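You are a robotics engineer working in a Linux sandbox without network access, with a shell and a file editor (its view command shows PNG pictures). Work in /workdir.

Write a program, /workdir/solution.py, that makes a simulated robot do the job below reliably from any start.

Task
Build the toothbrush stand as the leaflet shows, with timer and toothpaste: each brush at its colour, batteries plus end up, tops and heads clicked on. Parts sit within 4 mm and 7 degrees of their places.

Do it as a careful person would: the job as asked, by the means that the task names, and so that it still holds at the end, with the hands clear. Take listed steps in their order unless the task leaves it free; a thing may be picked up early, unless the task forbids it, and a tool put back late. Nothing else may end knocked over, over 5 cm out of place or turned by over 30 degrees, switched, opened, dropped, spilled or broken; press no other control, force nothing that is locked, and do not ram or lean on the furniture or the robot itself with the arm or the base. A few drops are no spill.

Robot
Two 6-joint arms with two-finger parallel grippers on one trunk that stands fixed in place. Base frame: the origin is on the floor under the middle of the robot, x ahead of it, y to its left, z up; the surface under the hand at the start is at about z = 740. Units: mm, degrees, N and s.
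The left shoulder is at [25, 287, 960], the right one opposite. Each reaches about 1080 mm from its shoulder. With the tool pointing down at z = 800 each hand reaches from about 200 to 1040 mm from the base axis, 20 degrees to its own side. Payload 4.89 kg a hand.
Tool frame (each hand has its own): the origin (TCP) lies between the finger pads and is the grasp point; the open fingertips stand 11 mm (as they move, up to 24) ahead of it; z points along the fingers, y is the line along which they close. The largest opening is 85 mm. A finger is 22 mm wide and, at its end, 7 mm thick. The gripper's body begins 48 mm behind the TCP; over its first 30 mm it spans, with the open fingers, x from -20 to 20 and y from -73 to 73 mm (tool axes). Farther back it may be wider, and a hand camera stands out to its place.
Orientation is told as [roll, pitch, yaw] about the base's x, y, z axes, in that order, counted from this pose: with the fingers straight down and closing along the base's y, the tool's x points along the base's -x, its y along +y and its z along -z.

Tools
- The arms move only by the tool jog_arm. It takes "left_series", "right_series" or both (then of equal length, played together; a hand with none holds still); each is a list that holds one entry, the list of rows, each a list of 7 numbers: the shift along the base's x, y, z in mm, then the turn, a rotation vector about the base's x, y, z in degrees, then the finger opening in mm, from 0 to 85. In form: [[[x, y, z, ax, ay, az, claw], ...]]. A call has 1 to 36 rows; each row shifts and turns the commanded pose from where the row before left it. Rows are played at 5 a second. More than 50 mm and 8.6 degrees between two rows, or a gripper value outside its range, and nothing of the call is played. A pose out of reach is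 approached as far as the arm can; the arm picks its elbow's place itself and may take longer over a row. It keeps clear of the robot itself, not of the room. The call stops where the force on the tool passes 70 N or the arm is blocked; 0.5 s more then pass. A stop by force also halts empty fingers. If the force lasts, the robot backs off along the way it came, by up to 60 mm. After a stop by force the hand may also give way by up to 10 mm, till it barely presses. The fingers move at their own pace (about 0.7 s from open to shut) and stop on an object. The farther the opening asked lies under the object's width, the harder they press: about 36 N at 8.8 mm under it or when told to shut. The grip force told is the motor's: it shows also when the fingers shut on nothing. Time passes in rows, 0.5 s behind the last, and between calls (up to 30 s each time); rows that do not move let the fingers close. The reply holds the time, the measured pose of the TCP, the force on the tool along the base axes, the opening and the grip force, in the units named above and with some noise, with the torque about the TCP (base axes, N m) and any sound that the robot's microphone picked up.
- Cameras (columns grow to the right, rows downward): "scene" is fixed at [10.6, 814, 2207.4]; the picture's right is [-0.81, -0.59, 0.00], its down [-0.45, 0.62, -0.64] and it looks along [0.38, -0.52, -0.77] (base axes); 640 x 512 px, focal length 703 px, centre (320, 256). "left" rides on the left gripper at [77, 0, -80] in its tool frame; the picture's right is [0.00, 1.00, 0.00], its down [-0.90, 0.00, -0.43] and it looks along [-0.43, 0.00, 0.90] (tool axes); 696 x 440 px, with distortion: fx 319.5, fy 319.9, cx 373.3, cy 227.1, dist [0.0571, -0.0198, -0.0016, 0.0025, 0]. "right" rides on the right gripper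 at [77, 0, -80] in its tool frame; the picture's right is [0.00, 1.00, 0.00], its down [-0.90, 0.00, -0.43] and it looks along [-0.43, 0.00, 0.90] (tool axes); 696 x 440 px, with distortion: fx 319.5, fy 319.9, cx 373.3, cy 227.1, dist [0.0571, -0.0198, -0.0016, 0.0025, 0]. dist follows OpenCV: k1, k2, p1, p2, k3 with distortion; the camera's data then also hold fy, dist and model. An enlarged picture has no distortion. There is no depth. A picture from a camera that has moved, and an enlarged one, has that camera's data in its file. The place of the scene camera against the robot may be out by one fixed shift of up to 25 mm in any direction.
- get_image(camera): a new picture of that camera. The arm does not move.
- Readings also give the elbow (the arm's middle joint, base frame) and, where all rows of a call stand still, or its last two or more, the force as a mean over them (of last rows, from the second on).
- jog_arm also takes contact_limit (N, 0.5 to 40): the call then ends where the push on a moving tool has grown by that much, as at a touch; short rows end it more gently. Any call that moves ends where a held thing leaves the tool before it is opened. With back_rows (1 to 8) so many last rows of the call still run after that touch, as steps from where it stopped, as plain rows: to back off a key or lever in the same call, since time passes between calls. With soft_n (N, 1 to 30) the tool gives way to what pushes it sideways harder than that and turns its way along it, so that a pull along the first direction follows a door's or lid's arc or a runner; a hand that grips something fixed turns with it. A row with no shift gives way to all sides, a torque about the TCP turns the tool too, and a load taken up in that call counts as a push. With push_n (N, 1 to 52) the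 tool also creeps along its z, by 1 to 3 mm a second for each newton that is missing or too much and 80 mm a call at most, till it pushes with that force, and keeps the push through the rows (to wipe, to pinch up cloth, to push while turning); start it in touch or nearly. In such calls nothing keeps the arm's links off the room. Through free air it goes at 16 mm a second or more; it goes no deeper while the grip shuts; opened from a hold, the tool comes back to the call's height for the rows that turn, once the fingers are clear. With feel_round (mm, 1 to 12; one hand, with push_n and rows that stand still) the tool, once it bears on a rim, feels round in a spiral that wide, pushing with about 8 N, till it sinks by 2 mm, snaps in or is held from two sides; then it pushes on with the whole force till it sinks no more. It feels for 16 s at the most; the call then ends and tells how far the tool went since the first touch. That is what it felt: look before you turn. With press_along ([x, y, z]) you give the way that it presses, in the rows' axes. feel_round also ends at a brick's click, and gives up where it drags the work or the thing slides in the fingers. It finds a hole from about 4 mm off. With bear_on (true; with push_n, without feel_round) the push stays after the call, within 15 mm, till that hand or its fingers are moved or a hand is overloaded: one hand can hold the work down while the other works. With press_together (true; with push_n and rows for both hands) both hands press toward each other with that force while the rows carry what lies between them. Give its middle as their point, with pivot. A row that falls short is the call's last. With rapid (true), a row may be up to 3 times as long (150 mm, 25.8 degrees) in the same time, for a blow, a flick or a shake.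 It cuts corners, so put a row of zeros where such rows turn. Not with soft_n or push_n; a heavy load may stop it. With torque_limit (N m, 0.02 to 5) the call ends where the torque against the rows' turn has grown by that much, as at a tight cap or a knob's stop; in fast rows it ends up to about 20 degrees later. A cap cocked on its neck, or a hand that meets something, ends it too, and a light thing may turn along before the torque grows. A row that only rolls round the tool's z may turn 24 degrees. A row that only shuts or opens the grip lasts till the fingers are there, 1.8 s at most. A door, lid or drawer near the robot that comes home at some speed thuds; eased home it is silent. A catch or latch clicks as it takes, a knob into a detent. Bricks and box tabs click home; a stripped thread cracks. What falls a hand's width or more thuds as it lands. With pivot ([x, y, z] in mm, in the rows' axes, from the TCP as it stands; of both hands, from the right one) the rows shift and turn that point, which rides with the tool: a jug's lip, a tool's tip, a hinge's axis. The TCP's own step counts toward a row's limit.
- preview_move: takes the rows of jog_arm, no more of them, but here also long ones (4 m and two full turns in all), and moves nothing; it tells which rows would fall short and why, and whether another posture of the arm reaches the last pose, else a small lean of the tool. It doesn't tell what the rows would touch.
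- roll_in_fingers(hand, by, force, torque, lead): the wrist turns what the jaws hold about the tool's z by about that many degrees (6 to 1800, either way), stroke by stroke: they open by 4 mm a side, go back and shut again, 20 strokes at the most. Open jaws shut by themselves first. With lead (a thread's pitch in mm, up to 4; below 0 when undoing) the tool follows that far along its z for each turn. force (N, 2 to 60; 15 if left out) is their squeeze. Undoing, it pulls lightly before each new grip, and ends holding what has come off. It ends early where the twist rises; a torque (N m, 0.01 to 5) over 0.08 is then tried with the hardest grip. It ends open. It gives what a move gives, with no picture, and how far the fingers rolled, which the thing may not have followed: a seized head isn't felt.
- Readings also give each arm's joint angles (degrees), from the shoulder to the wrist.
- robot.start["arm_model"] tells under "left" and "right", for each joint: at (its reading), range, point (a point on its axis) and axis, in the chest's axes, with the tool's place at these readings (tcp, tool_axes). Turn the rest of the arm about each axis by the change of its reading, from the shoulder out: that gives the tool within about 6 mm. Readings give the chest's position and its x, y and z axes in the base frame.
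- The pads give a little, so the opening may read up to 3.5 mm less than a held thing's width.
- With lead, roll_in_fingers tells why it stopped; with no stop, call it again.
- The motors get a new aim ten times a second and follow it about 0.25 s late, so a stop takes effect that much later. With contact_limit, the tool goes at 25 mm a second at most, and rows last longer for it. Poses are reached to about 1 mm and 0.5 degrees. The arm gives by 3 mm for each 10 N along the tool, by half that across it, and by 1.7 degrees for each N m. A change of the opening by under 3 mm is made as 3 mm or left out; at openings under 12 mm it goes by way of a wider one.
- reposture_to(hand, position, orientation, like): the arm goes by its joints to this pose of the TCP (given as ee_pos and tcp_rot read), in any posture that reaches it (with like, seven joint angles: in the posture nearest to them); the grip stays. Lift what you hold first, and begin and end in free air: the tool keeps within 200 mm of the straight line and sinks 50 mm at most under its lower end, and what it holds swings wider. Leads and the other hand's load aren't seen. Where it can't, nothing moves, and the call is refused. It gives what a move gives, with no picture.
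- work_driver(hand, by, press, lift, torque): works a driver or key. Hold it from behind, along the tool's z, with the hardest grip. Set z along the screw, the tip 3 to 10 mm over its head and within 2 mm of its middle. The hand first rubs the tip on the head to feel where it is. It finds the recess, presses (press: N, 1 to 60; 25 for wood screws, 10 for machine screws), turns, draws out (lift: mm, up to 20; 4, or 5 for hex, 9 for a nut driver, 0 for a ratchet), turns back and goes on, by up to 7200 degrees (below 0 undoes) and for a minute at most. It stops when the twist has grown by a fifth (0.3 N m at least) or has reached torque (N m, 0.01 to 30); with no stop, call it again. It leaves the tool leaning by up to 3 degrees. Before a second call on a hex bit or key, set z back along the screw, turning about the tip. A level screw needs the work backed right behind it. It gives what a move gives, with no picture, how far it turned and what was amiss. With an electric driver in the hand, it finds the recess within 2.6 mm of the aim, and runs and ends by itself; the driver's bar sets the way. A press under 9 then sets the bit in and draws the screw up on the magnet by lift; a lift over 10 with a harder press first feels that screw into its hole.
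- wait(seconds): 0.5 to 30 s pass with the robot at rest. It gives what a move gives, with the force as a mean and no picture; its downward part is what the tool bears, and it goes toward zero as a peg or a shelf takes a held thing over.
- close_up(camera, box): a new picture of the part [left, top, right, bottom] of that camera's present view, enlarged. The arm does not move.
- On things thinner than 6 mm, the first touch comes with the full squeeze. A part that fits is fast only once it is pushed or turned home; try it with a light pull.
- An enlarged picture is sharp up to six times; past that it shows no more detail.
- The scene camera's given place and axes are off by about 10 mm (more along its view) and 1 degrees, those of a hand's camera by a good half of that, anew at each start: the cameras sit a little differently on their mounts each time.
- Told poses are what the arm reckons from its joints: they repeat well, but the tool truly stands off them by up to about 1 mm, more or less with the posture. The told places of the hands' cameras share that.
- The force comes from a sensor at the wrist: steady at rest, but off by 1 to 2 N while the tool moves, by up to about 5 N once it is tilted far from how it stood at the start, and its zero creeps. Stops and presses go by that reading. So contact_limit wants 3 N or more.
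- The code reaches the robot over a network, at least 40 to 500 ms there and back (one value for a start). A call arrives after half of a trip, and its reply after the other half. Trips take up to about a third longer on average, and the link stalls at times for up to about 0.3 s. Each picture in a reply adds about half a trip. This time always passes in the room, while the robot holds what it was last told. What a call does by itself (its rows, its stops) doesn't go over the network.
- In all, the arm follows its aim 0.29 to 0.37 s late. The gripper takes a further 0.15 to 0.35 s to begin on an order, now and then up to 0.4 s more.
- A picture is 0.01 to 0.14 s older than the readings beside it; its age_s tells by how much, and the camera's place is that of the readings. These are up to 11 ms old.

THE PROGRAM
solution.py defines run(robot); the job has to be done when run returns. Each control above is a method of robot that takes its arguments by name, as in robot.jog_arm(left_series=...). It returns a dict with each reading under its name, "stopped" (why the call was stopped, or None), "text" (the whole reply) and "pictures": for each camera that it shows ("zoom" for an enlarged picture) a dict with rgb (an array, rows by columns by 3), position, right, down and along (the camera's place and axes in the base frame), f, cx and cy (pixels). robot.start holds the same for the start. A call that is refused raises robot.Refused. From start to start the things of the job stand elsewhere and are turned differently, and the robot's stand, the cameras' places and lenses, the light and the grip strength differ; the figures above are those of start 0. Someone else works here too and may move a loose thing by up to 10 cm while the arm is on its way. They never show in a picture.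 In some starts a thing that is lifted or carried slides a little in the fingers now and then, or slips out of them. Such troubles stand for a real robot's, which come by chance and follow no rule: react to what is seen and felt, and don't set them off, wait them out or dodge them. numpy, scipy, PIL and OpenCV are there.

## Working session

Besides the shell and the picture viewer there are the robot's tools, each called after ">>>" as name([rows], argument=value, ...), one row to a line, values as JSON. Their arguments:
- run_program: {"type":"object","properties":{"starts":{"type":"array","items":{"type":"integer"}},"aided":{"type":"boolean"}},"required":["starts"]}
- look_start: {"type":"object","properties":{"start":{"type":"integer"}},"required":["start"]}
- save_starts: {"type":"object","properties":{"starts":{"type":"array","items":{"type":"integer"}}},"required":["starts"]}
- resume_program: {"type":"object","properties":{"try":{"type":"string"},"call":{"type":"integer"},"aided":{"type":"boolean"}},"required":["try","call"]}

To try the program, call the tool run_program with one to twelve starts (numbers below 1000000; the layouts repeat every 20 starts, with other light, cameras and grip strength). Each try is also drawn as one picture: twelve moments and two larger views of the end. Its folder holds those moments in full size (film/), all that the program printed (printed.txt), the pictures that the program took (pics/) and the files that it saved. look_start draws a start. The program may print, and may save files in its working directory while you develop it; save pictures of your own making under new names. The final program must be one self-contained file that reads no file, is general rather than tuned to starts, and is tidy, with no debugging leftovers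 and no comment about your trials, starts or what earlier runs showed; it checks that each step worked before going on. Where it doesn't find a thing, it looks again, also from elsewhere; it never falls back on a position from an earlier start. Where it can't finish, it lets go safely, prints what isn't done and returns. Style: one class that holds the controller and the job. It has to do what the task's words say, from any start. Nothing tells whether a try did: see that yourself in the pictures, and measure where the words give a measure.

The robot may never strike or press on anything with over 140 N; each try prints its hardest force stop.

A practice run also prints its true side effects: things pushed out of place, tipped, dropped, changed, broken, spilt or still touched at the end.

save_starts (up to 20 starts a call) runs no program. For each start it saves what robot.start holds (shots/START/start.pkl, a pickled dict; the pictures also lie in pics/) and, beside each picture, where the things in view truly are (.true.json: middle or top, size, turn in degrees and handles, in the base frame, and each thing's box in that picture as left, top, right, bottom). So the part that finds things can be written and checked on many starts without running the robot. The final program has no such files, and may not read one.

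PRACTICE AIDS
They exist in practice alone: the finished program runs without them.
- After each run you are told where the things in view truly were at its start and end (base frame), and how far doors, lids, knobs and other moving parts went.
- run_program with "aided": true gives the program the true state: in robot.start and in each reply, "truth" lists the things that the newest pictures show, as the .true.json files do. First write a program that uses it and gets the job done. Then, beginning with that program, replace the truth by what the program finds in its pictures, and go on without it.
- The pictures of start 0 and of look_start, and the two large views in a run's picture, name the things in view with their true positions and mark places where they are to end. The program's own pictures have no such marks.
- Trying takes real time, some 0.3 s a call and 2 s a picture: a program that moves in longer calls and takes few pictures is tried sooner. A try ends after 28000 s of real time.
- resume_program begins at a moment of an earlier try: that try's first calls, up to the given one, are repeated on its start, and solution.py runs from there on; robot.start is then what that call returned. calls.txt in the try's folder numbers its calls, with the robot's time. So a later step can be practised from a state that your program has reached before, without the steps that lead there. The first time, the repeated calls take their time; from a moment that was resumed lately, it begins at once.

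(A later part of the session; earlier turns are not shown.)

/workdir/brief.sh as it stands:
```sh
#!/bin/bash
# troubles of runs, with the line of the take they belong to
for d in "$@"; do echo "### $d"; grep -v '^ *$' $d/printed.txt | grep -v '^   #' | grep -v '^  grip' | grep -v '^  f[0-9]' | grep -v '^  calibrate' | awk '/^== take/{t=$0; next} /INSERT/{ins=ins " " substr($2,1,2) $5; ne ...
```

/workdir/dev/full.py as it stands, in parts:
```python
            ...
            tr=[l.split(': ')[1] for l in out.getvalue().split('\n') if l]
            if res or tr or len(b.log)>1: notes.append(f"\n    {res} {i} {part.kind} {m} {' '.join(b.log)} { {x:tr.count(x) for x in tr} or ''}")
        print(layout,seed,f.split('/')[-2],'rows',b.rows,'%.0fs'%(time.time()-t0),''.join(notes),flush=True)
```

```bash
cd /workdir/dev; sed -i "s/if res or tr or len(b.log)>1: notes/if res or tr or len(b.log)>(3 if part.kind=='top' else 1): notes/" full.py; cat mk.py; python mk.py; nohup sh -c 'python full.py 0,1,2,3,4,5,6,7,8,9,10,11,12,13,14,15,16,17,18,19 1 0.7' > /tmp/fa.txt 2>&1 &
```

```text
#!/usr/bin/env python
"""mk.py [final] [stop=N] [state=file] [verbose=N] [views=0]"""
import sys,os,base64,zlib
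H=os.path.dirname(os.path.abspath(__file__))
s=''.join(open(f'{H}/{p}.py').read() for p in ('p1_models','p2_vision','p3_control','p4_job'))
if 'final' not in sys.argv:
    s+=open(H+'/hooks.py').read()
    for a in sys.argv[1:]:
        k,v=a.split('=')
        if k=='stop': s+=f"_OPT['stop_after']={v}\n"
        if k=='verbose': s+=f"_OPT['verbose']={v}\n"
        if k=='views': s+=f"_OPT['save_views']={v}\n"
        if k=='state': s+=f"_OPT['state']={base64.b64encode(zlib.compress(open(v,'rb').read()))!r}\n"
        if k=='only': s+=f"_OPT['only']=[{v}]\n"
        if k=='add': s+=open(v).read()
open(H+'/../solution.py','w').write(s); compile(s,'solution.py','exec')
```

>>> run_program(starts=[156,159,147,144,140,146], aided=true)

```text
start 156: the program ran to its end; ended at 1214 s after 629 calls; force stops 0; side effects: none; picture: runs/037_start156/film.png
truly, at the start (base frame, mm): stone stand middle [687.0, -28.0, 753.0], turned -71.0 degrees; white liner middle [511.0, -121.0, 756.0], turned 82.0 degrees; red brush barrel middle [560.0, 90.0, 769.0], turned 69.0 degrees; brush battery middle [621.0, 452.0, 765.0], turned 141.0 degrees; yellow brush barrel middle [847.0, 146.0, 769.0], turned 157.0 degrees; brush battery middle [629.0, 331.0, 765.0], turned -57.0 degrees; green brush barrel middle [823.0, 345.0, 769.0], turned -79.0 degrees; brush battery middle [846.0, 17.0, 765.0], turned 123.0 degrees; blue brush barrel middle [592.0, 258.0, 769.0], turned -153.0 degrees; brush battery middle [888.0, 53.0, 765.0], turned 88.0 degrees; sand timer middle [496.0, 78.0, 782.0], turned -161.0 degrees; mint toothpaste middle [478.0, -283.0, 800.0], turned 173.0 degrees; red motor top middle [611.0, -346.0, 751.0], turned -58.0 degrees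; red brush head middle [709.0, -459.0, 789.0], turned -123.0 degrees; yellow motor top middle [616.0, -496.0, 751.0], turned 3.0 degrees; yellow brush head middle [733.0, -422.0, 789.0], turned -123.0 degrees
truly, at the end (base frame, mm): stone stand middle [687.0, -28.0, 753.0], turned -71.0 degrees; white liner middle [688.0, -28.0, 762.0], turned 109.0 degrees; red brush barrel middle [661.0, 50.0, 779.0], turned 105.0 degrees; brush battery middle [697.0, -54.0, 795.0], turned 135.0 degrees; yellow brush barrel middle [679.0, -2.0, 779.0], turned 129.0 degrees; brush battery middle [678.0, -1.0, 795.0], turned -52.0 degrees; green brush barrel middle [697.0, -53.0, 779.0], turned -103.0 degrees; brush battery middle [661.0, 50.0, 795.0], turned 135.0 degrees; blue brush barrel middle [714.0, -106.0, 779.0], turned -173.0 degrees; brush battery middle [715.0, -106.0, 795.0], turned 75.0 degrees; sand timer middle [640.0, 107.0, 788.0], turned 158.0 degrees; mint toothpaste middle [734.0, -164.0, 806.0], turned -72.0 degrees; red motor top middle [661.0, 50.0, 842.0], turned 127.0 degrees; red brush head middle [659.0, 49.0, 902.0], turned -71.0 degrees; yellow motor top middle [679.0, -2.0, 842.0], turned -49.0 degrees; yellow brush head middle [677.0, -2.0, 902.0], turned -70.0 degrees

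start 159: the program ran to its end; ended at 1235 s after 621 calls; force stops 0; side effects: none; picture: runs/037_start159/film.png
truly, at the start (base frame, mm): stone stand middle [680.0, -149.0, 753.0], turned 93.0 degrees; white liner middle [505.0, -210.0, 756.0], turned 102.0 degrees; red brush barrel middle [502.0, -61.0, 769.0], turned 149.0 degrees; brush battery middle [699.0, 341.0, 765.0], turned -96.0 degrees; yellow brush barrel middle [579.0, 137.0, 769.0], turned 155.0 degrees; brush battery middle [585.0, 221.0, 765.0], turned -146.0 degrees; green brush barrel middle [816.0, -146.0, 769.0], turned -84.0 degrees; brush battery middle [759.0, 103.0, 765.0], turned -113.0 degrees; blue brush barrel middle [779.0, -100.0, 769.0], turned -163.0 degrees; brush battery middle [581.0, 75.0, 765.0], turned -82.0 degrees; sand timer middle [519.0, 19.0, 782.0], turned -78.0 degrees; mint toothpaste middle [434.0, -421.0, 800.0], turned 3.0 degrees; red motor top middle [604.0, -479.0, 751.0], turned -159.0 degrees; red brush head middle [750.0, -556.0, 789.0], turned -103.0 degrees; yellow motor top middle [514.0, -562.0, 751.0], turned 11.0 degrees; yellow brush head middle [760.0, -513.0, 789.0], turned -103.0 degrees
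truly, at the end (base frame, mm): stone stand middle [680.0, -149.0, 753.0], turned 93.0 degrees; white liner middle [680.0, -149.0, 762.0], turned 93.0 degrees; red brush barrel middle [684.0, -231.0, 779.0], turned 150.0 degrees; brush battery middle [683.0, -231.0, 795.0], turned -97.0 degrees; yellow brush barrel middle [682.0, -176.0, 779.0], turned 113.0 degrees; brush battery middle [682.0, -176.0, 795.0], turned -138.0 degrees; green brush barrel middle [678.0, -121.0, 779.0], turned -127.0 degrees; brush battery middle [676.0, -67.0, 795.0], turned -98.0 degrees; blue brush barrel middle [676.0, -66.0, 779.0], turned 155.0 degrees; brush battery middle [678.0, -121.0, 795.0], turned -69.0 degrees; sand timer middle [688.0, -292.0, 788.0], turned 45.0 degrees; mint toothpaste middle [673.0, -6.0, 806.0], turned -87.0 degrees; red motor top middle [684.0, -231.0, 842.0], turned -75.0 degrees; red brush head middle [686.0, -231.0, 902.0], turned 93.0 degrees; yellow motor top middle [682.0, -176.0, 842.0], turned -132.0 degrees; yellow brush head middle [684.0, -176.0, 902.0], turned 93.0 degrees

start 147: the program ran to its end; ended at 1056 s after 549 calls; force stops 0; side effects: none; picture: runs/037_start147/film.png
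truly, at the start (base frame, mm): stone stand middle [543.0, -55.0, 753.0], turned -90.0 degrees; white liner middle [379.0, -28.0, 756.0], turned -90.0 degrees; red brush barrel middle [688.0, -19.0, 769.0], turned 149.0 degrees; brush battery middle [530.0, 347.0, 765.0], turned 41.0 degrees; yellow brush barrel middle [648.0, 119.0, 769.0], turned -72.0 degrees; brush battery middle [495.0, 281.0, 765.0], turned -15.0 degrees; green brush barrel middle [471.0, 387.0, 769.0], turned -7.0 degrees; brush battery middle [709.0, 359.0, 765.0], turned -92.0 degrees; blue brush barrel middle [370.0, 212.0, 769.0], turned -3.0 degrees; brush battery middle [662.0, 405.0, 765.0], turned 52.0 degrees; sand timer middle [438.0, 52.0, 782.0], turned 34.0 degrees; mint toothpaste middle [410.0, -198.0, 800.0], turned 25.0 degrees; red motor top middle [441.0, -335.0, 751.0], turned -156.0 degrees; red brush head middle [672.0, -439.0, 789.0], turned -106.0 degrees; yellow motor top middle [436.0, -410.0, 751.0], turned -174.0 degrees; yellow brush head middle [684.0, -397.0, 789.0], turned -106.0 degrees
truly, at the end (base frame, mm): stone stand middle [543.0, -55.0, 753.0], turned -90.0 degrees; white liner middle [543.0, -54.0, 762.0], turned 90.0 degrees; red brush barrel middle [543.0, 28.0, 779.0], turned 146.0 degrees; brush battery middle [544.0, -138.0, 795.0], turned 49.0 degrees; yellow brush barrel middle [543.0, -27.0, 779.0], turned -22.0 degrees; brush battery middle [543.0, -27.0, 795.0], turned -13.0 degrees; green brush barrel middle [543.0, -82.0, 779.0], turned 41.0 degrees; brush battery middle [543.0, 28.0, 795.0], turned -97.0 degrees; blue brush barrel middle [543.0, -137.0, 779.0], turned 44.0 degrees; brush battery middle [543.0, -83.0, 795.0], turned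 43.0 degrees; sand timer middle [543.0, 88.0, 788.0], turned -26.0 degrees; mint toothpaste middle [543.0, -198.0, 806.0], turned 90.0 degrees; red motor top middle [543.0, 28.0, 842.0], turned -69.0 degrees; red brush head middle [540.0, 28.0, 902.0], turned -90.0 degrees; yellow motor top middle [543.0, -27.0, 842.0], turned -170.0 degrees; yellow brush head middle [541.0, -27.0, 902.0], turned -90.0 degrees

start 144: the program ran to its end; ended at 1123 s after 555 calls; force stops 0; side effects: none; picture: runs/037_start144/film.png
truly, at the start (base frame, mm): stone stand middle [497.0, -89.0, 753.0], turned -86.0 degrees; white liner middle [393.0, -140.0, 756.0], turned 92.0 degrees; red brush barrel middle [623.0, 387.0, 769.0], turned 53.0 degrees; brush battery middle [514.0, 298.0, 765.0], turned -164.0 degrees; yellow brush barrel middle [756.0, 159.0, 769.0], turned 149.0 degrees; brush battery middle [400.0, 253.0, 765.0], turned -70.0 degrees; green brush barrel middle [323.0, -58.0, 769.0], turned -166.0 degrees; brush battery middle [609.0, -13.0, 765.0], turned -67.0 degrees; blue brush barrel middle [702.0, 201.0, 769.0], turned 77.0 degrees; brush battery middle [653.0, 1.0, 765.0], turned -106.0 degrees; sand timer middle [533.0, 246.0, 782.0], turned 108.0 degrees; mint toothpaste middle [362.0, -361.0, 800.0], turned 49.0 degrees; red motor top middle [505.0, -419.0, 751.0], turned -133.0 degrees; red brush head middle [661.0, -481.0, 789.0], turned -58.0 degrees; yellow motor top middle [568.0, -564.0, 751.0], turned 21.0 degrees; yellow brush head middle [637.0, -443.0, 789.0], turned -58.0 degrees
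truly, at the end (base frame, mm): stone stand middle [497.0, -89.0, 753.0], turned -86.0 degrees; white liner middle [498.0, -89.0, 762.0], turned 95.0 degrees; red brush barrel middle [492.0, -7.0, 779.0], turned 59.0 degrees; brush battery middle [505.0, -171.0, 795.0], turned -99.0 degrees; yellow brush barrel middle [496.0, -61.0, 779.0], turned 108.0 degrees; brush battery middle [496.0, -60.0, 795.0], turned -71.0 degrees; green brush barrel middle [501.0, -116.0, 779.0], turned 153.0 degrees; brush battery middle [501.0, -116.0, 795.0], turned -69.0 degrees; blue brush barrel middle [505.0, -171.0, 779.0], turned 35.0 degrees; brush battery middle [492.0, -7.0, 795.0], turned -68.0 degrees; sand timer middle [486.0, 54.0, 788.0], turned 52.0 degrees; mint toothpaste middle [509.0, -232.0, 806.0], turned 94.0 degrees; red motor top middle [492.0, -7.0, 842.0], turned 174.0 degrees; red brush head middle [489.0, -7.0, 902.0], turned -86.0 degrees; yellow motor top middle [496.0, -61.0, 842.0], turned 144.0 degrees; yellow brush head middle [494.0, -61.0, 902.0], turned -85.0 degrees

start 140: the program ran to its end; ended at 719 s after 385 calls; force stops 0; side effects: none; picture: runs/037_start140/film.png
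truly, at the start (base frame, mm): stone stand middle [695.0, -113.0, 753.0], turned 62.0 degrees; white liner middle [525.0, -223.0, 756.0], turned -92.0 degrees; red brush barrel middle [810.0, 176.0, 769.0], turned 23.0 degrees; brush battery middle [562.0, 144.0, 765.0], turned -78.0 degrees; yellow brush barrel middle [486.0, -49.0, 769.0], turned 40.0 degrees; brush battery middle [540.0, 74.0, 765.0], turned -106.0 degrees; green brush barrel middle [635.0, 174.0, 769.0], turned -92.0 degrees; brush battery middle [677.0, 164.0, 765.0], turned -66.0 degrees; blue brush barrel middle [890.0, 264.0, 769.0], turned -35.0 degrees; brush battery middle [620.0, 253.0, 765.0], turned -13.0 degrees; sand timer middle [584.0, 206.0, 782.0], turned -143.0 degrees; mint toothpaste middle [525.0, -445.0, 800.0], turned 151.0 degrees; red motor top middle [593.0, -391.0, 751.0], turned 89.0 degrees; red brush head middle [810.0, -526.0, 789.0], turned -71.0 degrees; yellow motor top middle [664.0, -637.0, 751.0], turned -134.0 degrees; yellow brush head middle [796.0, -484.0, 789.0], turned -71.0 degrees
truly, at the end (base frame, mm): stone stand middle [693.0, -112.0, 753.0], turned 62.0 degrees; white liner middle [692.0, -112.0, 762.0], turned -118.0 degrees; red brush barrel middle [654.0, -185.0, 779.0], turned 27.0 degrees; brush battery middle [562.0, 144.0, 765.0], turned -78.0 degrees; yellow brush barrel middle [679.0, -136.0, 779.0], turned 54.0 degrees; brush battery middle [654.0, -185.0, 795.0], turned -104.0 degrees; green brush barrel middle [705.0, -88.0, 779.0], turned -76.0 degrees; brush battery middle [677.0, 164.0, 765.0], turned -66.0 degrees; blue brush barrel middle [731.0, -39.0, 779.0], turned -19.0 degrees; brush battery middle [620.0, 253.0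, 765.0], turned -13.0 degrees; sand timer middle [584.0, 206.0, 782.0], turned -143.0 degrees; mint toothpaste middle [525.0, -445.0, 800.0], turned 151.0 degrees; red motor top middle [593.0, -391.0, 751.0], turned 89.0 degrees; red brush head middle [810.0, -526.0, 789.0], turned -71.0 degrees; yellow motor top middle [664.0, -637.0, 751.0], turned -134.0 degrees; yellow brush head middle [796.0, -484.0, 789.0], turned -71.0 degrees

start 146: the program ran to its end; ended at 1030 s after 510 calls; force stops 0; side effects: none; picture: runs/037_start146/film.png
truly, at the start (base frame, mm): stone stand middle [631.0, 38.0, 753.0], turned -69.0 degrees; white liner middle [468.0, -50.0, 756.0], turned -89.0 degrees; red brush barrel middle [736.0, 447.0, 769.0], turned -30.0 degrees; brush battery middle [443.0, 508.0, 765.0], turned 86.0 degrees; yellow brush barrel middle [767.0, 165.0, 769.0], turned 121.0 degrees; brush battery middle [523.0, 376.0, 765.0], turned -75.0 degrees; green brush barrel middle [581.0, 404.0, 769.0], turned -48.0 degrees; brush battery middle [492.0, 132.0, 765.0], turned 38.0 degrees; blue brush barrel middle [428.0, 369.0, 769.0], turned 73.0 degrees; brush battery middle [768.0, 52.0, 765.0], turned -11.0 degrees; sand timer middle [497.0, 210.0, 782.0], turned 144.0 degrees; mint toothpaste middle [461.0, -306.0, 800.0], turned 123.0 degrees; red motor top middle [609.0, -313.0, 781.0], turned -94.0 degrees; red brush head middle [694.0, -392.0, 789.0], turned -124.0 degrees; yellow motor top middle [617.0, -502.0, 751.0], turned -100.0 degrees; yellow brush head middle [718.0, -356.0, 789.0], turned -124.0 degrees
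truly, at the end (base frame, mm): stone stand middle [631.0, 38.0, 753.0], turned -69.0 degrees; white liner middle [631.0, 38.0, 762.0], turned -69.0 degrees; red brush barrel middle [603.0, 115.0, 779.0], turned -28.0 degrees; yellow brush barrel middle [622.0, 64.0, 779.0], turned 97.0 degrees; brush battery middle [642.0, 12.0, 795.0], turned -68.0 degrees; green brush barrel middle [642.0, 12.0, 779.0], turned -72.0 degrees; brush battery middle [661.0, -39.0, 795.0], turned 54.0 degrees; blue brush barrel middle [661.0, -39.0, 779.0], turned 49.0 degrees; brush battery middle [603.0, 115.0, 795.0], turned -15.0 degrees; sand timer middle [580.0, 172.0, 788.0], turned 105.0 degrees; mint toothpaste middle [683.0, -97.0, 806.0], turned 111.0 degrees; red motor top middle [603.0, 115.0, 842.0], turned -94.0 degrees; red brush head middle [600.0, 114.0, 902.0], turned -69.0 degrees; yellow motor top middle [622.0, 64.0, 842.0], turned -113.0 degrees; yellow brush head middle [619.0, 63.0, 902.0], turned -69.0 degrees; green motor top middle [642.0, 12.0, 842.0], turned -114.0 degrees
```

```bash
cd /workdir/dev; cat brief.sh; ./brief.sh ../runs/037_* | grep -v 'both ways' | cut -c1-220; echo; cat /tmp/fa.txt
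```

```text
0 1 028_start0 rows 1839 38s 
1 1 032_start121 rows 1761 38s 
2 1 032_start122 rows 1592 39s 
3 1 032_start123 rows 1747 40s 
4 1 028_start104 rows 1721 60s 
5 1 035_start145 rows 1858 38s 
6 1 037_start146 rows 1682 32s 
7 1 037_start147 rows 1788 36s 
8 1 032_start128 rows 1762 36s 
     0 liner [ 420. -182.] r-25 r0 
9 1 035_start149 rows 1653 33s 
10 1 029_start110 rows 1627 31s 
11 1 035_start151 rows 1785 36s 
12 1 029_start112 rows 1788 34s 
13 1 035_start153 rows 1766 35s 
14 1 029_start114 rows 1892 36s 
15 1 029_start115 rows 1773 37s 
16 1 037_start156 rows 1931 44s 
     5 battery [893. -33.] l-25 r0 
     8 battery [888.  54.] l-25 l0 
17 1 029_start117 rows 1931 41s 
18 1 032_start118 rows 1845 33s 
19 1 037_start159 rows 2025 48s 
     5 battery [669. 377.] l0 r0 {'the hand cannot get to its place with this grip': 1}
     14 head [ 763. -513.] r0 r0 {'the hand cannot get to its place with this grip': 1}cat: brief.sh: No such file or directory
bash: ./brief.sh: No such file or directory
```

```bash
cd /workdir; ls; cat brief.sh; ./brief.sh runs/037_* | grep -v 'both ways' | cut -c1-220
```

```text
brief.sh
dev
last.sh
mont.py
pics
runs
shots
show_truth.py
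solution.py
start0
t2.py
#!/bin/bash
# troubles of runs, with the line of the take they belong to
for d in "$@"; do echo "### $d"; grep -v '^ *$' $d/printed.txt | grep -v '^   #' | grep -v '^  grip' | grep -v '^  f[0-9]' | grep -v '^  calibrate' | awk '/^== take/{t=$0; next} /INSERT/{ins=ins " " substr($2,1,2) $5; next} /found line/{if ($0 ~ /NONE/) print; next} {if(t!=""){print t; t=""} print}  END{print "INS" ins}' | cut -c1-${W:-200}; done
### runs/037_start140
== take liner None call 51 t 90.1 wall 111
the liner: it did not go in
the liner: it met the rim
== take liner None call 93 t 183.5 wall 201
the liner: its place is not where it was seen
the liner: it did not go in
== take liner None call 137 t 270.2 wall 302
the liner: it did not go in
== take battery purple call 234 t 444.9 wall 515
the battery of the red brush: it did not go in
the battery of the red brush: it did not go in
  found batt pur 548,-133
== take battery purple call 273 t 509.8 wall 596
the battery of the red brush: it does not sit in its place
the battery of the red brush: it does not sit in its place
the battery of the red brush: it does not sit in its place
the battery of the red brush: it does not sit in its place
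the battery of the red brush: it does not sit in its place
the battery of the red brush: it does not sit in its place
the battery of the red brush: it does not sit in its place
the battery of the red brush: it does not sit in its place
Stopped: the battery of the red brush could not be fitted
Not done: the battery of the red brush, the battery of the yellow brush, the battery of the green brush, the battery of the blue brush, the red top, the yellow top, the green top, the blue top, the re
wall 817 
INS li-1.5 ba-2.6 ba-1.6 ba-1.5 ba-2.5 ba0.0
### runs/037_start144
== take top red call 242 t 462.6 wall 516
== take top yellow call 285 t 564.4 wall 657
the yellow top: it is no longer there
  found top yel 476,-515L
== take top yellow call 307 t 605.4 wall 700
== take top green call 348 t 690.5 wall 818
== take top blue call 388 t 776.1 wall 930
== take paste teal call 525 t 1057.8 wall 1359
The stand is complete.
wall 1425 
INS li-0.1 ba0.4 ba0.6 ba0.6 ba0.5 ba-0.2 ba-0.1 ba0.4 ba0.1 to-5.7 to-5.6 to-5.0 to-5.7 he2.7 he0.7 he1.1 he0.9 ti-2.4 pa0.7
### runs/037_start146
== take top yellow call 258 t 498.6 wall 572
== take top green call 298 t 586.1 wall 691
== take top blue call 342 t 673.5 wall 815
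== take paste teal call 481 t 964.5 wall 1240
The stand is complete.
wall 1305 
INS li-0.7 ba-0.2 ba-0.3 ba-0.2 ba-0.1 ba-0.0 ba-0.4 ba0.2 ba0.2 to-5.8 to-0.9 to-5.5 to-6.1 he-0.5 he-0.6 he-0.5 he-0.7 ti-0.5 pa0.3
### runs/037_start147
== take top red call 243 t 442.3 wall 483
== take top yellow call 304 t 571.9 wall 648
== take top green call 364 t 698.1 wall 809
== take paste teal call 519 t 995.4 wall 1241
The stand is complete.
wall 1301 
INS li0.1 ba0.2 ba0.2 ba0.5 ba0.6 ba0.4 ba-0.3 ba0.1 ba-0.4 to-6.0 to-2.7 to-5.7 to-5.5 he-0.3 he0.6 he0.6 he0.7 ti-0.4 pa0.5
### runs/037_start156
== take top red call 253 t 471.2 wall 513
== take top yellow call 296 t 556.9 wall 623
== take top green call 357 t 674.2 wall 760
== take top blue call 415 t 786.4 wall 888
== take paste teal call 560 t 1072.2 wall 1290
the paste: it did not go in
the paste: it did not go in
  found past tea 608,-186
== take paste teal call 601 t 1153.8 wall 1398
The stand is complete.
wall 1456 
INS li-0.2 ba0.7 ba0.8 ba0.7 ba0.7 ba-0.5 ba0.1 ba0.7 ba0.1 to-4.9 to-5.7 to-2.3 to-4.8 he0.6 he0.6 he1.0 he-2.2 ti-2.0 pa0.3
### runs/037_start159
== take battery purple call 143 t 262.3 wall 281
the battery of the red brush: the hand cannot get to its place with this grip
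  found batt pur 793,4
== take top red call 248 t 462.6 wall 499
== take top yellow call 291 t 547.8 wall 622
== take top green call 331 t 627.0 wall 733
the green top: it met the rim
the green top: it met the rim
  found top gre 552,-120
== take top blue call 427 t 825.1 wall 983
== take head yellow call 487 t 953.4 wall 1140
the yellow head: the hand cannot get to its place with this grip
  found head yel 672,-394
== take paste teal call 599 t 1181.5 wall 1441
The stand is complete.
wall 1495 
INS li0.0 ba-0.3 ba-0.2 ba0.2 ba0.1 ba0.3 ba0.2 ba-0.0 ba0.2 to-5.8 to-5.7 to-4.0 to-1.1 he-0.8 he0.4 he-0.1 he0.1 ti-0.6 pa1.6
```

```bash
cd /workdir; grep -v '^ *$' runs/037_start140/printed.txt | cut -c1-260 | head -130
```

```text
  calibrate 8 q 0.92 mount [-3.31 -0.27 -5.07 -0.39 -0.12  0.25] stand [ 694.68 -112.67  741.55] 61.58
  calibrate 6 q 0.78 mount [  8.25   0.98 -16.82   0.23  -0.05   0.49] stand [ 694.59 -111.04  745.4 ] 61.59
  found line  524,-224; barr red 812,179; barr yel 487,-49; barr gre 636,176; barr blu 894,264; batt pur 539,75; batt pur 561,146; batt pur 620,252; batt pur 676,165; top red 593,-391L; top yel 665,-637L; top gre 673,-372L; top blu 559,-517L; head red 812,-526
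== take liner None call 51 t 90.1 wall 111
  f000_confirm_liner_None share 0.72 moved [-0.01  0.01  0.    0.   -0.   -0.01] at [ 524.76 -222.22  740.  ] vs truth [-0.24  0.78  0.  ] yaw 87.9/-92.0 tilt 0.0/0
  f001_grasp_liner_None share 0.92 moved [ 0.3  -0.82  1.44 -0.13  0.02  0.09] at [ 525.06 -223.05  741.44] vs truth [ 0.06 -0.01  1.44] yaw 88.0/-92.0 tilt 0.1/0
   #59 t122.1 r n4 d[  0.     0.   -18.42] {'contact_limit': 8.0} -> [524.7, -222.7, 784.4] [0.0, -0.5, 87.7] F[0.5, -0.1, 0.8] o56.3/0.1  
   #60 t124.3 r n1 d[0. 0. 0.]  -> [524.7, -222.7, 784.5] [-0.1, -0.4, 87.7] F[-0.1, -0.2, 0.9] o40.0/48.3  
  f002_measure_grip_liner_None share 0.88 moved [-0.13 -0.66  1.19 -0.19  0.1   0.07] at [632.71 -77.93 790.49] vs truth [-0.36  0.11  1.49] yaw 61.8/-118.0 tilt 0.3/0
  grip True [ 0.46 -0.17 43.31] axis [ -0.4  -0.1 -57.3] x [-57.3    0.31   0.4 ] colour 0.00
  f003_measure_both_stand_None share 0.47 moved [-1.96 -0.57 -0.27  0.    0.   -0.13] at [ 692.62 -111.61  745.13] vs truth [-2.38  1.39  5.13] yaw 61.5/62.0 tilt 0.0/0
   #66 t136.7 r n17 d[  0.     0.   -28.08] {'contact_limit': 8.0} -> [692.8, -111.0, 810.6] [-0.2, -0.5, 61.0] F[-0.6, -0.6, 1.4] o40.0/48.7  stopped in row 12 (right hand): the force on the tool changed by as much as was asked; the comm
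   #67 t138.7 r n27 d[  0.     0.   -26.16] {'contact_limit': 12.0} -> [692.8, -111.0, 810.4] [0.2, -0.7, 61.0] F[-0.3, 0.0, 0.4] o40.0/49.2  stopped in row 7 (right hand): the force on the tool changed by as much as was asked; the comma
the liner: it did not go in
  f004_measure_grip_liner_None share 0.89 moved [-0.12 -0.24  0.26 -0.49  0.27 -0.13] at [630.94 -79.3  789.25] vs truth [ 0.05 -0.05  1.25] yaw 61.2/-119.0 tilt 1.0/1
  grip True [ 0.73 -0.18 43.05] axis [ -0.4  -0.1 -57.3] x [-57.3    0.18   0.4 ] colour 0.00
  f005_measure_both_stand_None share 0.49 moved [-0.28 -1.34 -0.28  0.    0.    0.25] at [ 692.34 -112.95  744.85] vs truth [-2.66  0.05  4.85] yaw 61.7/62.0 tilt 0.0/0
   #76 t154.2 r n17 d[  0.     0.   -28.03] {'contact_limit': 8.0} -> [692.2, -112.6, 810.6] [-0.3, -0.6, 61.7] F[-0.7, -0.8, 2.1] o40.0/49.2  stopped in row 12 (right hand): the force on the tool changed by as much as was asked; the comm
the liner: it met the rim
  f006_measure_grip_liner_None share 0.97 moved [ 0.03 -0.01  0.03  0.42  0.24 -0.04] at [ 792.28 -263.14  789.97] vs truth [ 0.31 -0.31  1.97] yaw -58.6/121.0 tilt 0.6/1
  grip True [ 0.7  -0.16 43.03] axis [ -0.4  -0.1 -57.3] x [-57.3    0.14   0.4 ] colour 0.00
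   #82 t167.9 r n17 d[  0.     0.   -24.87] {'contact_limit': 4.0} -> [793.0, -263.6, 784.8] [0.1, -0.7, -58.8] F[0.0, 0.5, 1.3] o40.0/48.9  stopped in row 9 (right hand): the force on the tool changed by as much as was asked; the comma
   #83 t169.5 r n1 d[0. 0. 0.]  -> [792.8, -263.4, 784.7] [0.1, -0.1, -58.8] F[0.2, -0.5, 0.2] o56.1/0.0  
  found line  792,-264
== take liner None call 93 t 183.5 wall 201
  f007_confirm_liner_None share 0.63 moved [0.01 0.01 0.   0.   0.   0.01] at [ 791.83 -262.15  740.  ] vs truth [-0.17  0.85  0.  ] yaw 121.2/121.0 tilt 0.0/0
  f008_grasp_liner_None share 0.91 moved [ 0.68 -0.66  1.42 -0.12 -0.08  0.13] at [ 792.52 -262.81  741.42] vs truth [0.5  0.22 1.42] yaw 121.4/121.0 tilt 0.1/0
   #100 t195.3 r n4 d[  0.     0.   -18.42] {'contact_limit': 8.0} -> [791.4, -262.0, 784.6] [0.0, 0.5, 121.0] F[0.7, 0.0, 0.7] o56.1/0.1  
   #101 t197.5 r n1 d[0. 0. 0.]  -> [791.4, -262.1, 784.6] [0.0, 0.5, 121.0] F[0.2, -0.4, 2.3] o40.0/48.3  
  f009_measure_grip_liner_None share 0.93 moved [-0.57 -0.76  1.25 -0.21  0.11  0.01] at [630.48 -80.   789.95] vs truth [0.48 0.07 0.95] yaw 62.1/62.0 tilt 0.3/0
  grip True [ 0.83 -0.2  43.36] axis [  0.5  -0.  -57.3] x [-57.3    0.23  -0.5 ] colour 0.00
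  f010_measure_both_stand_None share 0.45 moved [ 0.17  0.3  -0.28  0.    0.    0.01] at [ 692.51 -112.65  744.57] vs truth [-2.49  0.35  4.57] yaw 61.7/62.0 tilt 0.0/0
the liner: its place is not where it was seen
   #114 t226.3 r n1 d[0. 0. 0.]  -> [618.9, -173.6, 1038.1] [0.2, 0.0, 39.9] F[1.1, 0.2, -0.8] o40.0/48.2  
  f011_measure_grip_liner_None share 0.91 moved [-0.04 -0.1   0.19 -0.23  0.12 -0.07] at [632.   -79.71 790.04] vs truth [ 0.94 -0.63  2.04] yaw 61.7/62.0 tilt 0.3/0
  grip True [ 0.94 -0.22 43.17] axis [  0.5   0.  -57.3] x [-57.3    0.17  -0.5 ] colour 0.00
  f012_measure_both_stand_None share 0.49 moved [ 0.72  0.02 -0.32  0.    0.   -0.02] at [ 693.07 -112.93  744.53] vs truth [-1.93  0.07  4.53] yaw 61.7/62.0 tilt 0.0/0
   #119 t237.3 r n17 d[  0.   0. -28.] {'contact_limit': 8.0} -> [693.7, -112.6, 808.9] [-0.4, 0.3, 61.5] F[1.1, -1.3, -0.9] o40.0/48.1  stopped in row 12 (right hand): the force on the tool changed by as much as was asked; the comm
   #120 t241.1 r n26 d[  0.     0.   -25.21] {'contact_limit': 12.0} -> [694.6, -110.9, 799.9] [-0.4, 0.7, 61.6] F[2.7, 1.4, 1.5] o40.0/48.6  stopped in row 16 (right hand): the force on the tool changed by as much as was asked; the comm
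the liner: it did not go in
  f013_measure_grip_liner_None share 0.60 moved [-1.16  1.61 -0.17  2.23  1.36  0.16] at [ 791.2  -261.74  790.07] vs truth [-0.43  0.66  1.05] yaw -58.4/-59.0 tilt 2.5/5
  grip True [ 2.99 -0.22 42.72] axis [ -4.5   -0.01 -57.12] x [-57.12  -0.     4.5 ] colour 0.00
   #126 t254.8 r n17 d[  0.     0.   -24.65] {'contact_limit': 4.0} -> [790.7, -262.0, 784.3] [0.0, -4.4, -58.6] F[-0.3, -0.1, 1.6] o40.0/49.1  stopped in row 10 (right hand): the force on the tool changed by as much as was asked; the comm
   #127 t256.2 r n1 d[0. 0. 0.]  -> [790.7, -262.0, 784.3] [0.0, -4.4, -58.7] F[-0.2, -0.4, 1.0] o56.1/0.2  
  found line  790,-262
== take liner None call 137 t 270.2 wall 302
  f014_confirm_liner_None share 0.66 moved [0.01 0.01 0.   0.   0.   0.01] at [ 790.49 -261.9   740.  ] vs truth [-0.51  0.1   0.  ] yaw 121.1/-59.0 tilt 0.0/0
  f015_grasp_liner_None share 0.92 moved [ 0.93 -0.49  1.47 -0.15 -0.06  0.25] at [ 791.42 -262.4   741.47] vs truth [ 0.4  -0.35  1.47] yaw 121.4/-59.0 tilt 0.2/0
   #144 t282.0 r n4 d[  0.     0.   -18.36] {'contact_limit': 8.0} -> [790.8, -261.7, 784.3] [-0.2, -0.1, 121.0] F[-0.2, -0.1, 1.0] o56.1/0.1  
   #145 t283.6 r n1 d[0. 0. 0.]  -> [790.7, -261.6, 784.3] [-0.2, -0.1, 121.0] F[0.1, -0.1, 1.2] o40.0/49.8  
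  f016_measure_grip_liner_None share 0.95 moved [ 0.09 -1.11  1.2  -0.19  0.1   0.21] at [631.18 -80.64 789.6 ] vs truth [ 0.3 -0.6  1.6] yaw 61.8/-118.0 tilt 0.4/0
  grip True [ 1.16 -0.12 43.1 ] axis [ -0.1  -0.2 -57.3] x [-57.3    0.35   0.1 ] colour 0.00
  f017_measure_both_stand_None share 0.51 moved [-0.76  0.3  -0.38  0.    0.    0.09] at [ 692.31 -112.63  744.15] vs truth [-1.69 -0.63  4.15] yaw 61.8/62.0 tilt 0.0/0
   #150 t295.8 r n17 d[  0.     0.   -27.89] {'contact_limit': 8.0} -> [694.0, -110.6, 800.7] [-0.6, 0.3, 61.6] F[2.4, 2.2, -0.8] o40.0/49.4  stopped in row 14 (right hand): the force on the tool changed by as much as was asked; the comm
   #151 t298.3 r n18 d[  0.     0.   -17.45] {'contact_limit': 12.0} -> [694.1, -110.4, 799.1] [-0.5, 0.4, 61.6] F[3.0, 2.4, 0.5] o40.0/49.6  stopped in row 10 (right hand): the force on the tool changed by as much as was asked; the comm
the liner: it did not go in
  f018_measure_grip_liner_None share 0.55 moved [-0.94 -1.35 -0.08 -2.14  1.19 -0.69] at [629.56 -80.79 788.21] vs truth [-0.1  -0.36  1.2 ] yaw 60.8/-119.0 tilt 2.0/4
  grip True [ 3.12 -0.12 42.51] axis [ -4.77  -0.21 -57.1 ] x [-57.1    0.05   4.77] colour 0.00
  f019_measure_both_stand_None share 0.52 moved [-0.29  0.07 -0.49  0.    0.    0.04] at [ 692.02 -112.56  743.67] vs truth [-0.98 -0.56  3.67] yaw 61.8/62.0 tilt 0.0/0
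   #159 t313.8 r n17 d[  0.     0.   -28.03] {'contact_limit': 8.0} -> [691.9, -113.2, 790.8] [-0.4, -4.9, 61.8] F[3.0, -1.0, 5.6] o40.0/49.7  
  INSERT liner None left -1.5 False
   #160 t315.6 r n1 d[0. 0. 0.]  -> [692.0, -113.2, 790.6] [-0.4, -4.8, 61.8] F[0.1, -0.6, 1.2] o49.9/0.1  
  f020_is_in_place_liner_None share 0.56 moved [-0.49 -1.57 -0.   -0.    0.    0.01] at [ 691.52 -114.13  749.67] vs truth [-0.48 -2.13  3.67] yaw 61.8/-118.0 tilt 0.0/0
== take barrel red call 163 t 317.8 wall 358
  f021_confirm_barrel_red share 0.82 moved [-0.03  0.04  0.    0.    0.   -0.  ] at [810.68 177.45 740.  ] vs truth [ 0.68  1.45 -0.  ] yaw 0.0/23.0 tilt 0.0/0
  f022_grasp_barrel_red share 0.81 moved [0.21 0.26 0.42 0.08 0.39 0.  ] at [810.89 177.71 740.42] vs truth [1.09 1.67 0.42] yaw 0.0/23.0 tilt 0.4/0
   #171 t334.5 l n8 d[  0.     0.   -35.88] {'contact_limit': 8.0} -> [810.5, 176.9, 794.5] [-0.2, 0.0, -0.1] F[-0.7, 0.5, 0.4] o39.2/0.3  
   #172 t336.1 l n1 d[0. 0. 0.]  -> [810.5, 176.9, 794.5] [-0.3, 0.0, -0.1] F[-0.6, 0.6, 0.3] o22.9/50.2  
  f023_measure_grip_barrel_red share 0.87 moved [ 1.01 -0.65  0.4  -0.04  0.92  0.  ] at [ 653.66 -187.52  826.61] vs truth [ 3.08  1.25 -0.4 ] yaw 1.6/24.0 tilt 1.0/0
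  grip True [-1.18  0.16 54.09] axis [ -0.   -0.3 -57.3] x [-57.3    0.11   0.  ] colour 0.78
  f024_measure_both_liner_None share 0.78 moved [ 0.43  3.19  0.47 -0.   -0.   -0.09] at [ 691.95 -110.94  750.14] vs truth [-0.05  1.06  4.14] yaw 61.7/-118.0 tilt 0.0/0
   #179 t353.5 l n19 d[  0.    0.  -35.9] {'contact_limit': 8.0} -> [652.9, -183.5, 805.6] [-0.4, -0.1, 1.9] F[2.4, 1.4, 1.0] o22.9/49.8  
  INSERT barrel red left -2.6 False
   #180 t354.9 l n1 d[0. 0. 0.]  -> [651.6, -183.4, 805.5] [-0.4, -0.1, 1.9] F[-0.3, 0.7, 0.5] o32.3/0.1  
  f025_is_in_place_barrel_red share 0.96 moved [ 0.2   0.23  0.   -0.   -0.   -0.  ] at [ 653.08 -183.37  754.14] vs truth [0.08 1.63 4.14] yaw 61.8/27.0 tilt 0.0/0
== take barrel yellow call 183 t 357.3 wall 401
  f026_confirm_barrel_yellow share 0.72 moved [-0.09  0.12  0.    0.    0.   -0.  ] at [487.13 -48.07 740.  ] vs truth [1.13 0.93 0.  ] yaw -0.0/40.0 tilt 0.0/0
  f027_grasp_barrel_yellow share 0.61 moved [-1.59  0.11 -0.01  0.07 -0.45  0.  ] at [485.54 -47.96 739.99] vs truth [-0.68  1.01 -0.02] yaw -0.0/40.0 tilt 0.5/0
   #190 t367.1 l n8 d[  0.   0. -36.] {'contact_limit': 8.0} -> [487.7, -48.2, 794.1] [0.0, 0.1, 0.0] F[-0.5, 0.8, 0.3] o39.6/0.0  
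   #191 t368.8 l n1 d[0. 0. 0.]  -> [487.7, -48.2, 794.2] [0.0, 0.1, 0.0] F[-0.6, 0.7, 0.6] o22.4/49.3  
  f028_measure_grip_barrel_yellow share 0.87 moved [ 1.36  0.1   0.37 -0.28  0.82 -0.  ] at [ 680.12 -135.88  827.77] vs truth [ 2.45  1.34 -0.23] yaw 16.5/57.0 tilt 0.8/0
  grip True [-0.86 -0.15 53.83] axis [  0.1  -0.  -57.3] x [-57.3   -0.01  -0.1 ] colour 0.83
  f029_measure_both_liner_None share 0.93 moved [-0.53 -0.42  0.26  0.   -0.    0.1 ] at [ 691.43 -111.36  750.4 ] vs truth [-0.57  0.64  4.4 ] yaw 61.8/-118.0 tilt 0.0/0
   #196 t381.1 l n19 d[  0.     0.   -36.05] {'contact_limit': 8.0} -> [679.2, -135.3, 806.6] [0.0, -0.2, 17.0] F[3.1, 2.7, 1.6] o22.0/49.8  
  INSERT barrel yellow left -1.6 False
   #197 t382.9 l n1 d[0. 0. 0.]  -> [679.2, -135.3, 806.6] [0.0, -0.3, 17.0] F[-1.4, 0.8, 0.0] o32.8/0.1  
  f030_is_in_place_barrel_yellow share 0.99 moved [ 0.31  0.03  0.    0.   -0.   -0.  ] at [ 678.76 -135.57  754.4 ] vs truth [-0.24  0.43  4.4 ] yaw 61.8/54.0 tilt 0.0/0
== take barrel green call 200 t 385.3 wall 437
  f031_confirm_barrel_green share 0.81 moved [-0.01  0.    0.   -0.    0.    0.  ] at [635.07 174.58 740.  ] vs truth [0.07 0.58 0.  ] yaw -0.0/-92.0 tilt 0.0/0
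  f032_grasp_barrel_green share 0.81 moved [ 0.5  -0.11  0.31 -0.08  0.43  0.  ] at [635.58 174.47 740.31] vs truth [0.8  0.51 0.31] yaw -0.0/-92.0 tilt 0.4/0
   #207 t396.0 l n8 d[  0.     0.   -36.15] {'contact_limit': 8.0} -> [635.1, 175.0, 794.5] [0.3, 0.1, -0.1] F[-1.1, 1.1, 0.3] o38.7/0.1  
   #208 t397.4 l n1 d[0. 0. 0.]  -> [635.1, 175.0, 794.5] [0.3, 0.1, -0.1] F[-1.2, 0.9, 0.1] o22.9/49.7  
  f033_measure_grip_barrel_green share 0.90 moved [ 1.28  0.98  0.44 -0.26  0.9   0.  ] at [705.62 -86.01 827.84] vs truth [ 2.05  2.22 -0.17] yaw 16.4/-75.0 tilt 1.0/1
  grip True [-1.57 -0.12 54.06] axis [  0.1   0.3 -57.3] x [-57.3   0.1  -0.1] colour 0.80
  f034_measure_both_liner_None share 0.91 moved [-0.11  0.11  0.15  0.   -0.   -0.04] at [ 691.32 -111.25  750.55] vs truth [-0.68  0.75  4.55] yaw 61.8/-118.0 tilt 0.0/0
   #213 t410.6 l n19 d[  0.     0.   -36.03] {'contact_limit': 8.0} -> [704.4, -87.0, 807.1] [0.2, -0.2, 16.9] F[3.8, 1.6, 0.7] o22.9/49.3  
  INSERT barrel green left -1.5 False
   #214 t412.1 l n1 d[0. 0. 0.]  -> [704.4, -87.0, 807.1] [0.2, -0.3, 16.9] F[-0.7, 0.6, -0.4] o32.8/0.0  
  f035_is_in_place_barrel_green share 0.96 moved [ 0.29  0.09  0.    0.   -0.   -0.  ] at [704.61 -86.92 754.55] vs truth [-0.39  1.08  4.55] yaw 61.8/-76.0 tilt 0.0/0
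== take barrel blue call 217 t 414.6 wall 474
  f036_confirm_barrel_blue share 0.83 moved [-0.02  0.02  0.    0.    0.   -0.  ] at [889.68 265.29 740.  ] vs truth [-0.32  1.29  0.  ] yaw 0.0/-35.0 tilt 0.0/0
  f037_grasp_barrel_blue share 0.81 moved [ 0.63  0.01  0.43  0.09  0.33 -0.  ] at [890.31 265.3  740.43] vs truth [0.48 1.25 0.42] yaw 0.0/-35.0 tilt 0.3/0
   #224 t425.5 l n8 d[  0.     0.   -35.91] {'contact_limit': 8.0} -> [890.0, 265.4, 794.1] [-0.1, -0.2, 0.0] F[-0.6, 1.1, 0.1] o38.7/0.0  
   #225 t427.0 l n1 d[0. 0. 0.]  -> [890.0, 265.5, 794.2] [0.0, -0.2, 0.0] F[-0.7, 1.3, 0.2] o22.0/49.6  
  f038_measure_grip_barrel_blue share 0.90 moved [ 1.5   0.46  0.35 -0.27  0.74 -0.  ] at [731.85 -37.73 827.75] vs truth [2.23 1.4  0.75] yaw 16.5/-18.0 tilt 0.8/0
  grip True [-1.06 -0.2  53.86] axis [ -0.2   0.  -57.3] x [-57.3    0.02   0.2 ] colour 0.83
  f039_measure_both_liner_None share 0.90 moved [-0.13  0.1   0.06  0.   -0.   -0.11] at [ 691.19 -111.15  750.61] vs truth [-0.81  0.85  4.61] yaw 61.7/-118.0 tilt 0.0/0
   #230 t440.6 l n19 d[  0.     0.   -35.98] {'contact_limit': 8.0} -> [730.8, -38.1, 806.0] [0.1, -0.5, 17.0] F[3.4, 2.7, 1.6] o22.0/50.1  
  INSERT barrel blue left -2.5 False
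   #231 t442.4 l n1 d[0. 0. 0.]  -> [730.8, -38.1, 805.8] [0.1, -0.5, 17.0] F[-1.2, 1.0, 0.0] o31.9/0.0  
  f040_is_in_place_barrel_blue share 0.97 moved [-0.47 -0.11  0.    0.   -0.   -0.  ] at [729.84 -38.63 754.61] vs truth [-1.16  0.37  4.61] yaw 61.8/-19.0 tilt 0.0/0
== take battery purple call 234 t 444.9 wall 515
  f041_confirm_battery_purple share 0.83 moved [ 0.07 -0.02  0.    0.    0.   -0.  ] at [540.67  74.71 740.  ] vs truth [0.67 0.71 0.15] yaw 0.0/-106.0 tilt 0.0/0
  f042_grasp_battery_purple share 0.84 moved [ 0.58 -0.49  0.51  0.04  0.74 -0.  ] at [541.25  74.22 740.51] vs truth [1.57 0.21 0.66] yaw 0.0/-106.0 tilt 0.7/0
   #241 t454.6 l n6 d[  0.     0.   -26.02] {'contact_limit': 8.0} -> [540.2, 74.5, 796.4] [-0.1, -0.1, 0.1] F[-1.1, 0.7, -0.1] o31.9/0.0  
   #242 t456.1 l n1 d[0. 0. 0.]  -> [540.3, 74.5, 795.9] [-0.1, -0.1, 0.1] F[-0.9, 0.9, 0.3] o13.6/49.8  
  f043_measure_grip_battery_purple share 0.90 moved [ 0.79 -0.26  0.29 -0.07  1.41  0.  ] at [ 652.94 -183.34  858.49] vs truth [ 2.56  1.61 -0.37] yaw 1.8/-104.0 tilt 1.4/0
  grip True [-1.05  0.03 55.61] axis [ -0.1  -0.1 -57.3] x [-57.3   -0.08   0.1 ] colour 0.86
  f044_measure_both_barrel_red share 0.94 moved [-0.55  0.29  0.   -0.   -0.   -0.  ] at [ 652.54 -183.08  754.14] vs truth [-0.46  1.92  4.14] yaw 61.8/27.0 tilt 0.0/0
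   #247 t467.9 l n18 d[  0.     0.   -35.15] {'contact_limit': 8.0} -> [651.7, -183.5, 862.9] [0.1, -0.1, 1.9] F[-1.4, 0.8, 0.1] o13.6/49.5  stopped in row 12 (left hand): the force on the tool changed by as much as was asked; the comma
   #248 t470.4 l n36 d[  0.     0.   -35.65] {'contact_limit': 12.0} -> [651.9, -183.3, 863.1] [0.0, -0.1, 1.9] F[-1.4, 0.5, 1.6] o13.6/50.1  stopped in row 9 (left hand): the force on the tool changed by as much as was asked; the comman
the battery of the red brush: it did not go in
  f045_measure_grip_battery_purple share 0.63 moved [ 0.78 -0.02  0.26 -0.06  1.22  0.  ] at [ 653.32 -182.96  857.35] vs truth [ 3.86  0.98 -0.51] yaw 1.8/-103.0 tilt 1.2/4
  grip True [-1.83 -0.02 55.36] axis [ -0.1  -0.1 -57.3] x [-57.3   -0.08   0.1 ] colour 0.95
  f046_measure_both_barrel_red share 0.96 moved [ 0.41 -0.45  0.    0.    0.   -0.  ] at [ 652.94 -183.53  754.14] vs truth [-0.06  1.47  4.14] yaw 61.8/27.0 tilt 0.0/0
   #255 t480.9 l n18 d[  0.     0.   -35.56] {'contact_limit': 8.0} -> [651.6, -183.8, 863.3] [0.1, -0.1, 1.9] F[-1.0, 0.8, 1.3] o13.6/49.7  stopped in row 12 (left hand): the force on the tool changed by as much as was asked; the comma
   #256 t483.3 l n36 d[  0.     0.   -35.33] {'contact_limit': 12.0} -> [651.0, -183.9, 863.4] [0.0, -0.1, 1.9] F[-0.9, 1.1, 1.9] o13.6/49.9  stopped in row 9 (left hand): the force on the tool changed by as much as was asked; the comman
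the battery of the red brush: it did not go in
  f047_measure_grip_battery_purple share 0.48 moved [ 0.28 -0.33  0.22 -0.05  0.93 -0.  ] at [ 552.7  -133.08  790.17] vs truth [4.06 0.94 0.32] yaw 1.8/-104.0 tilt 0.8/4
  grip True [ 3.27  0.21 51.96] axis [ -5.22  -0.12 -57.06] x [-57.06  -0.08   5.22] colour 0.95
```

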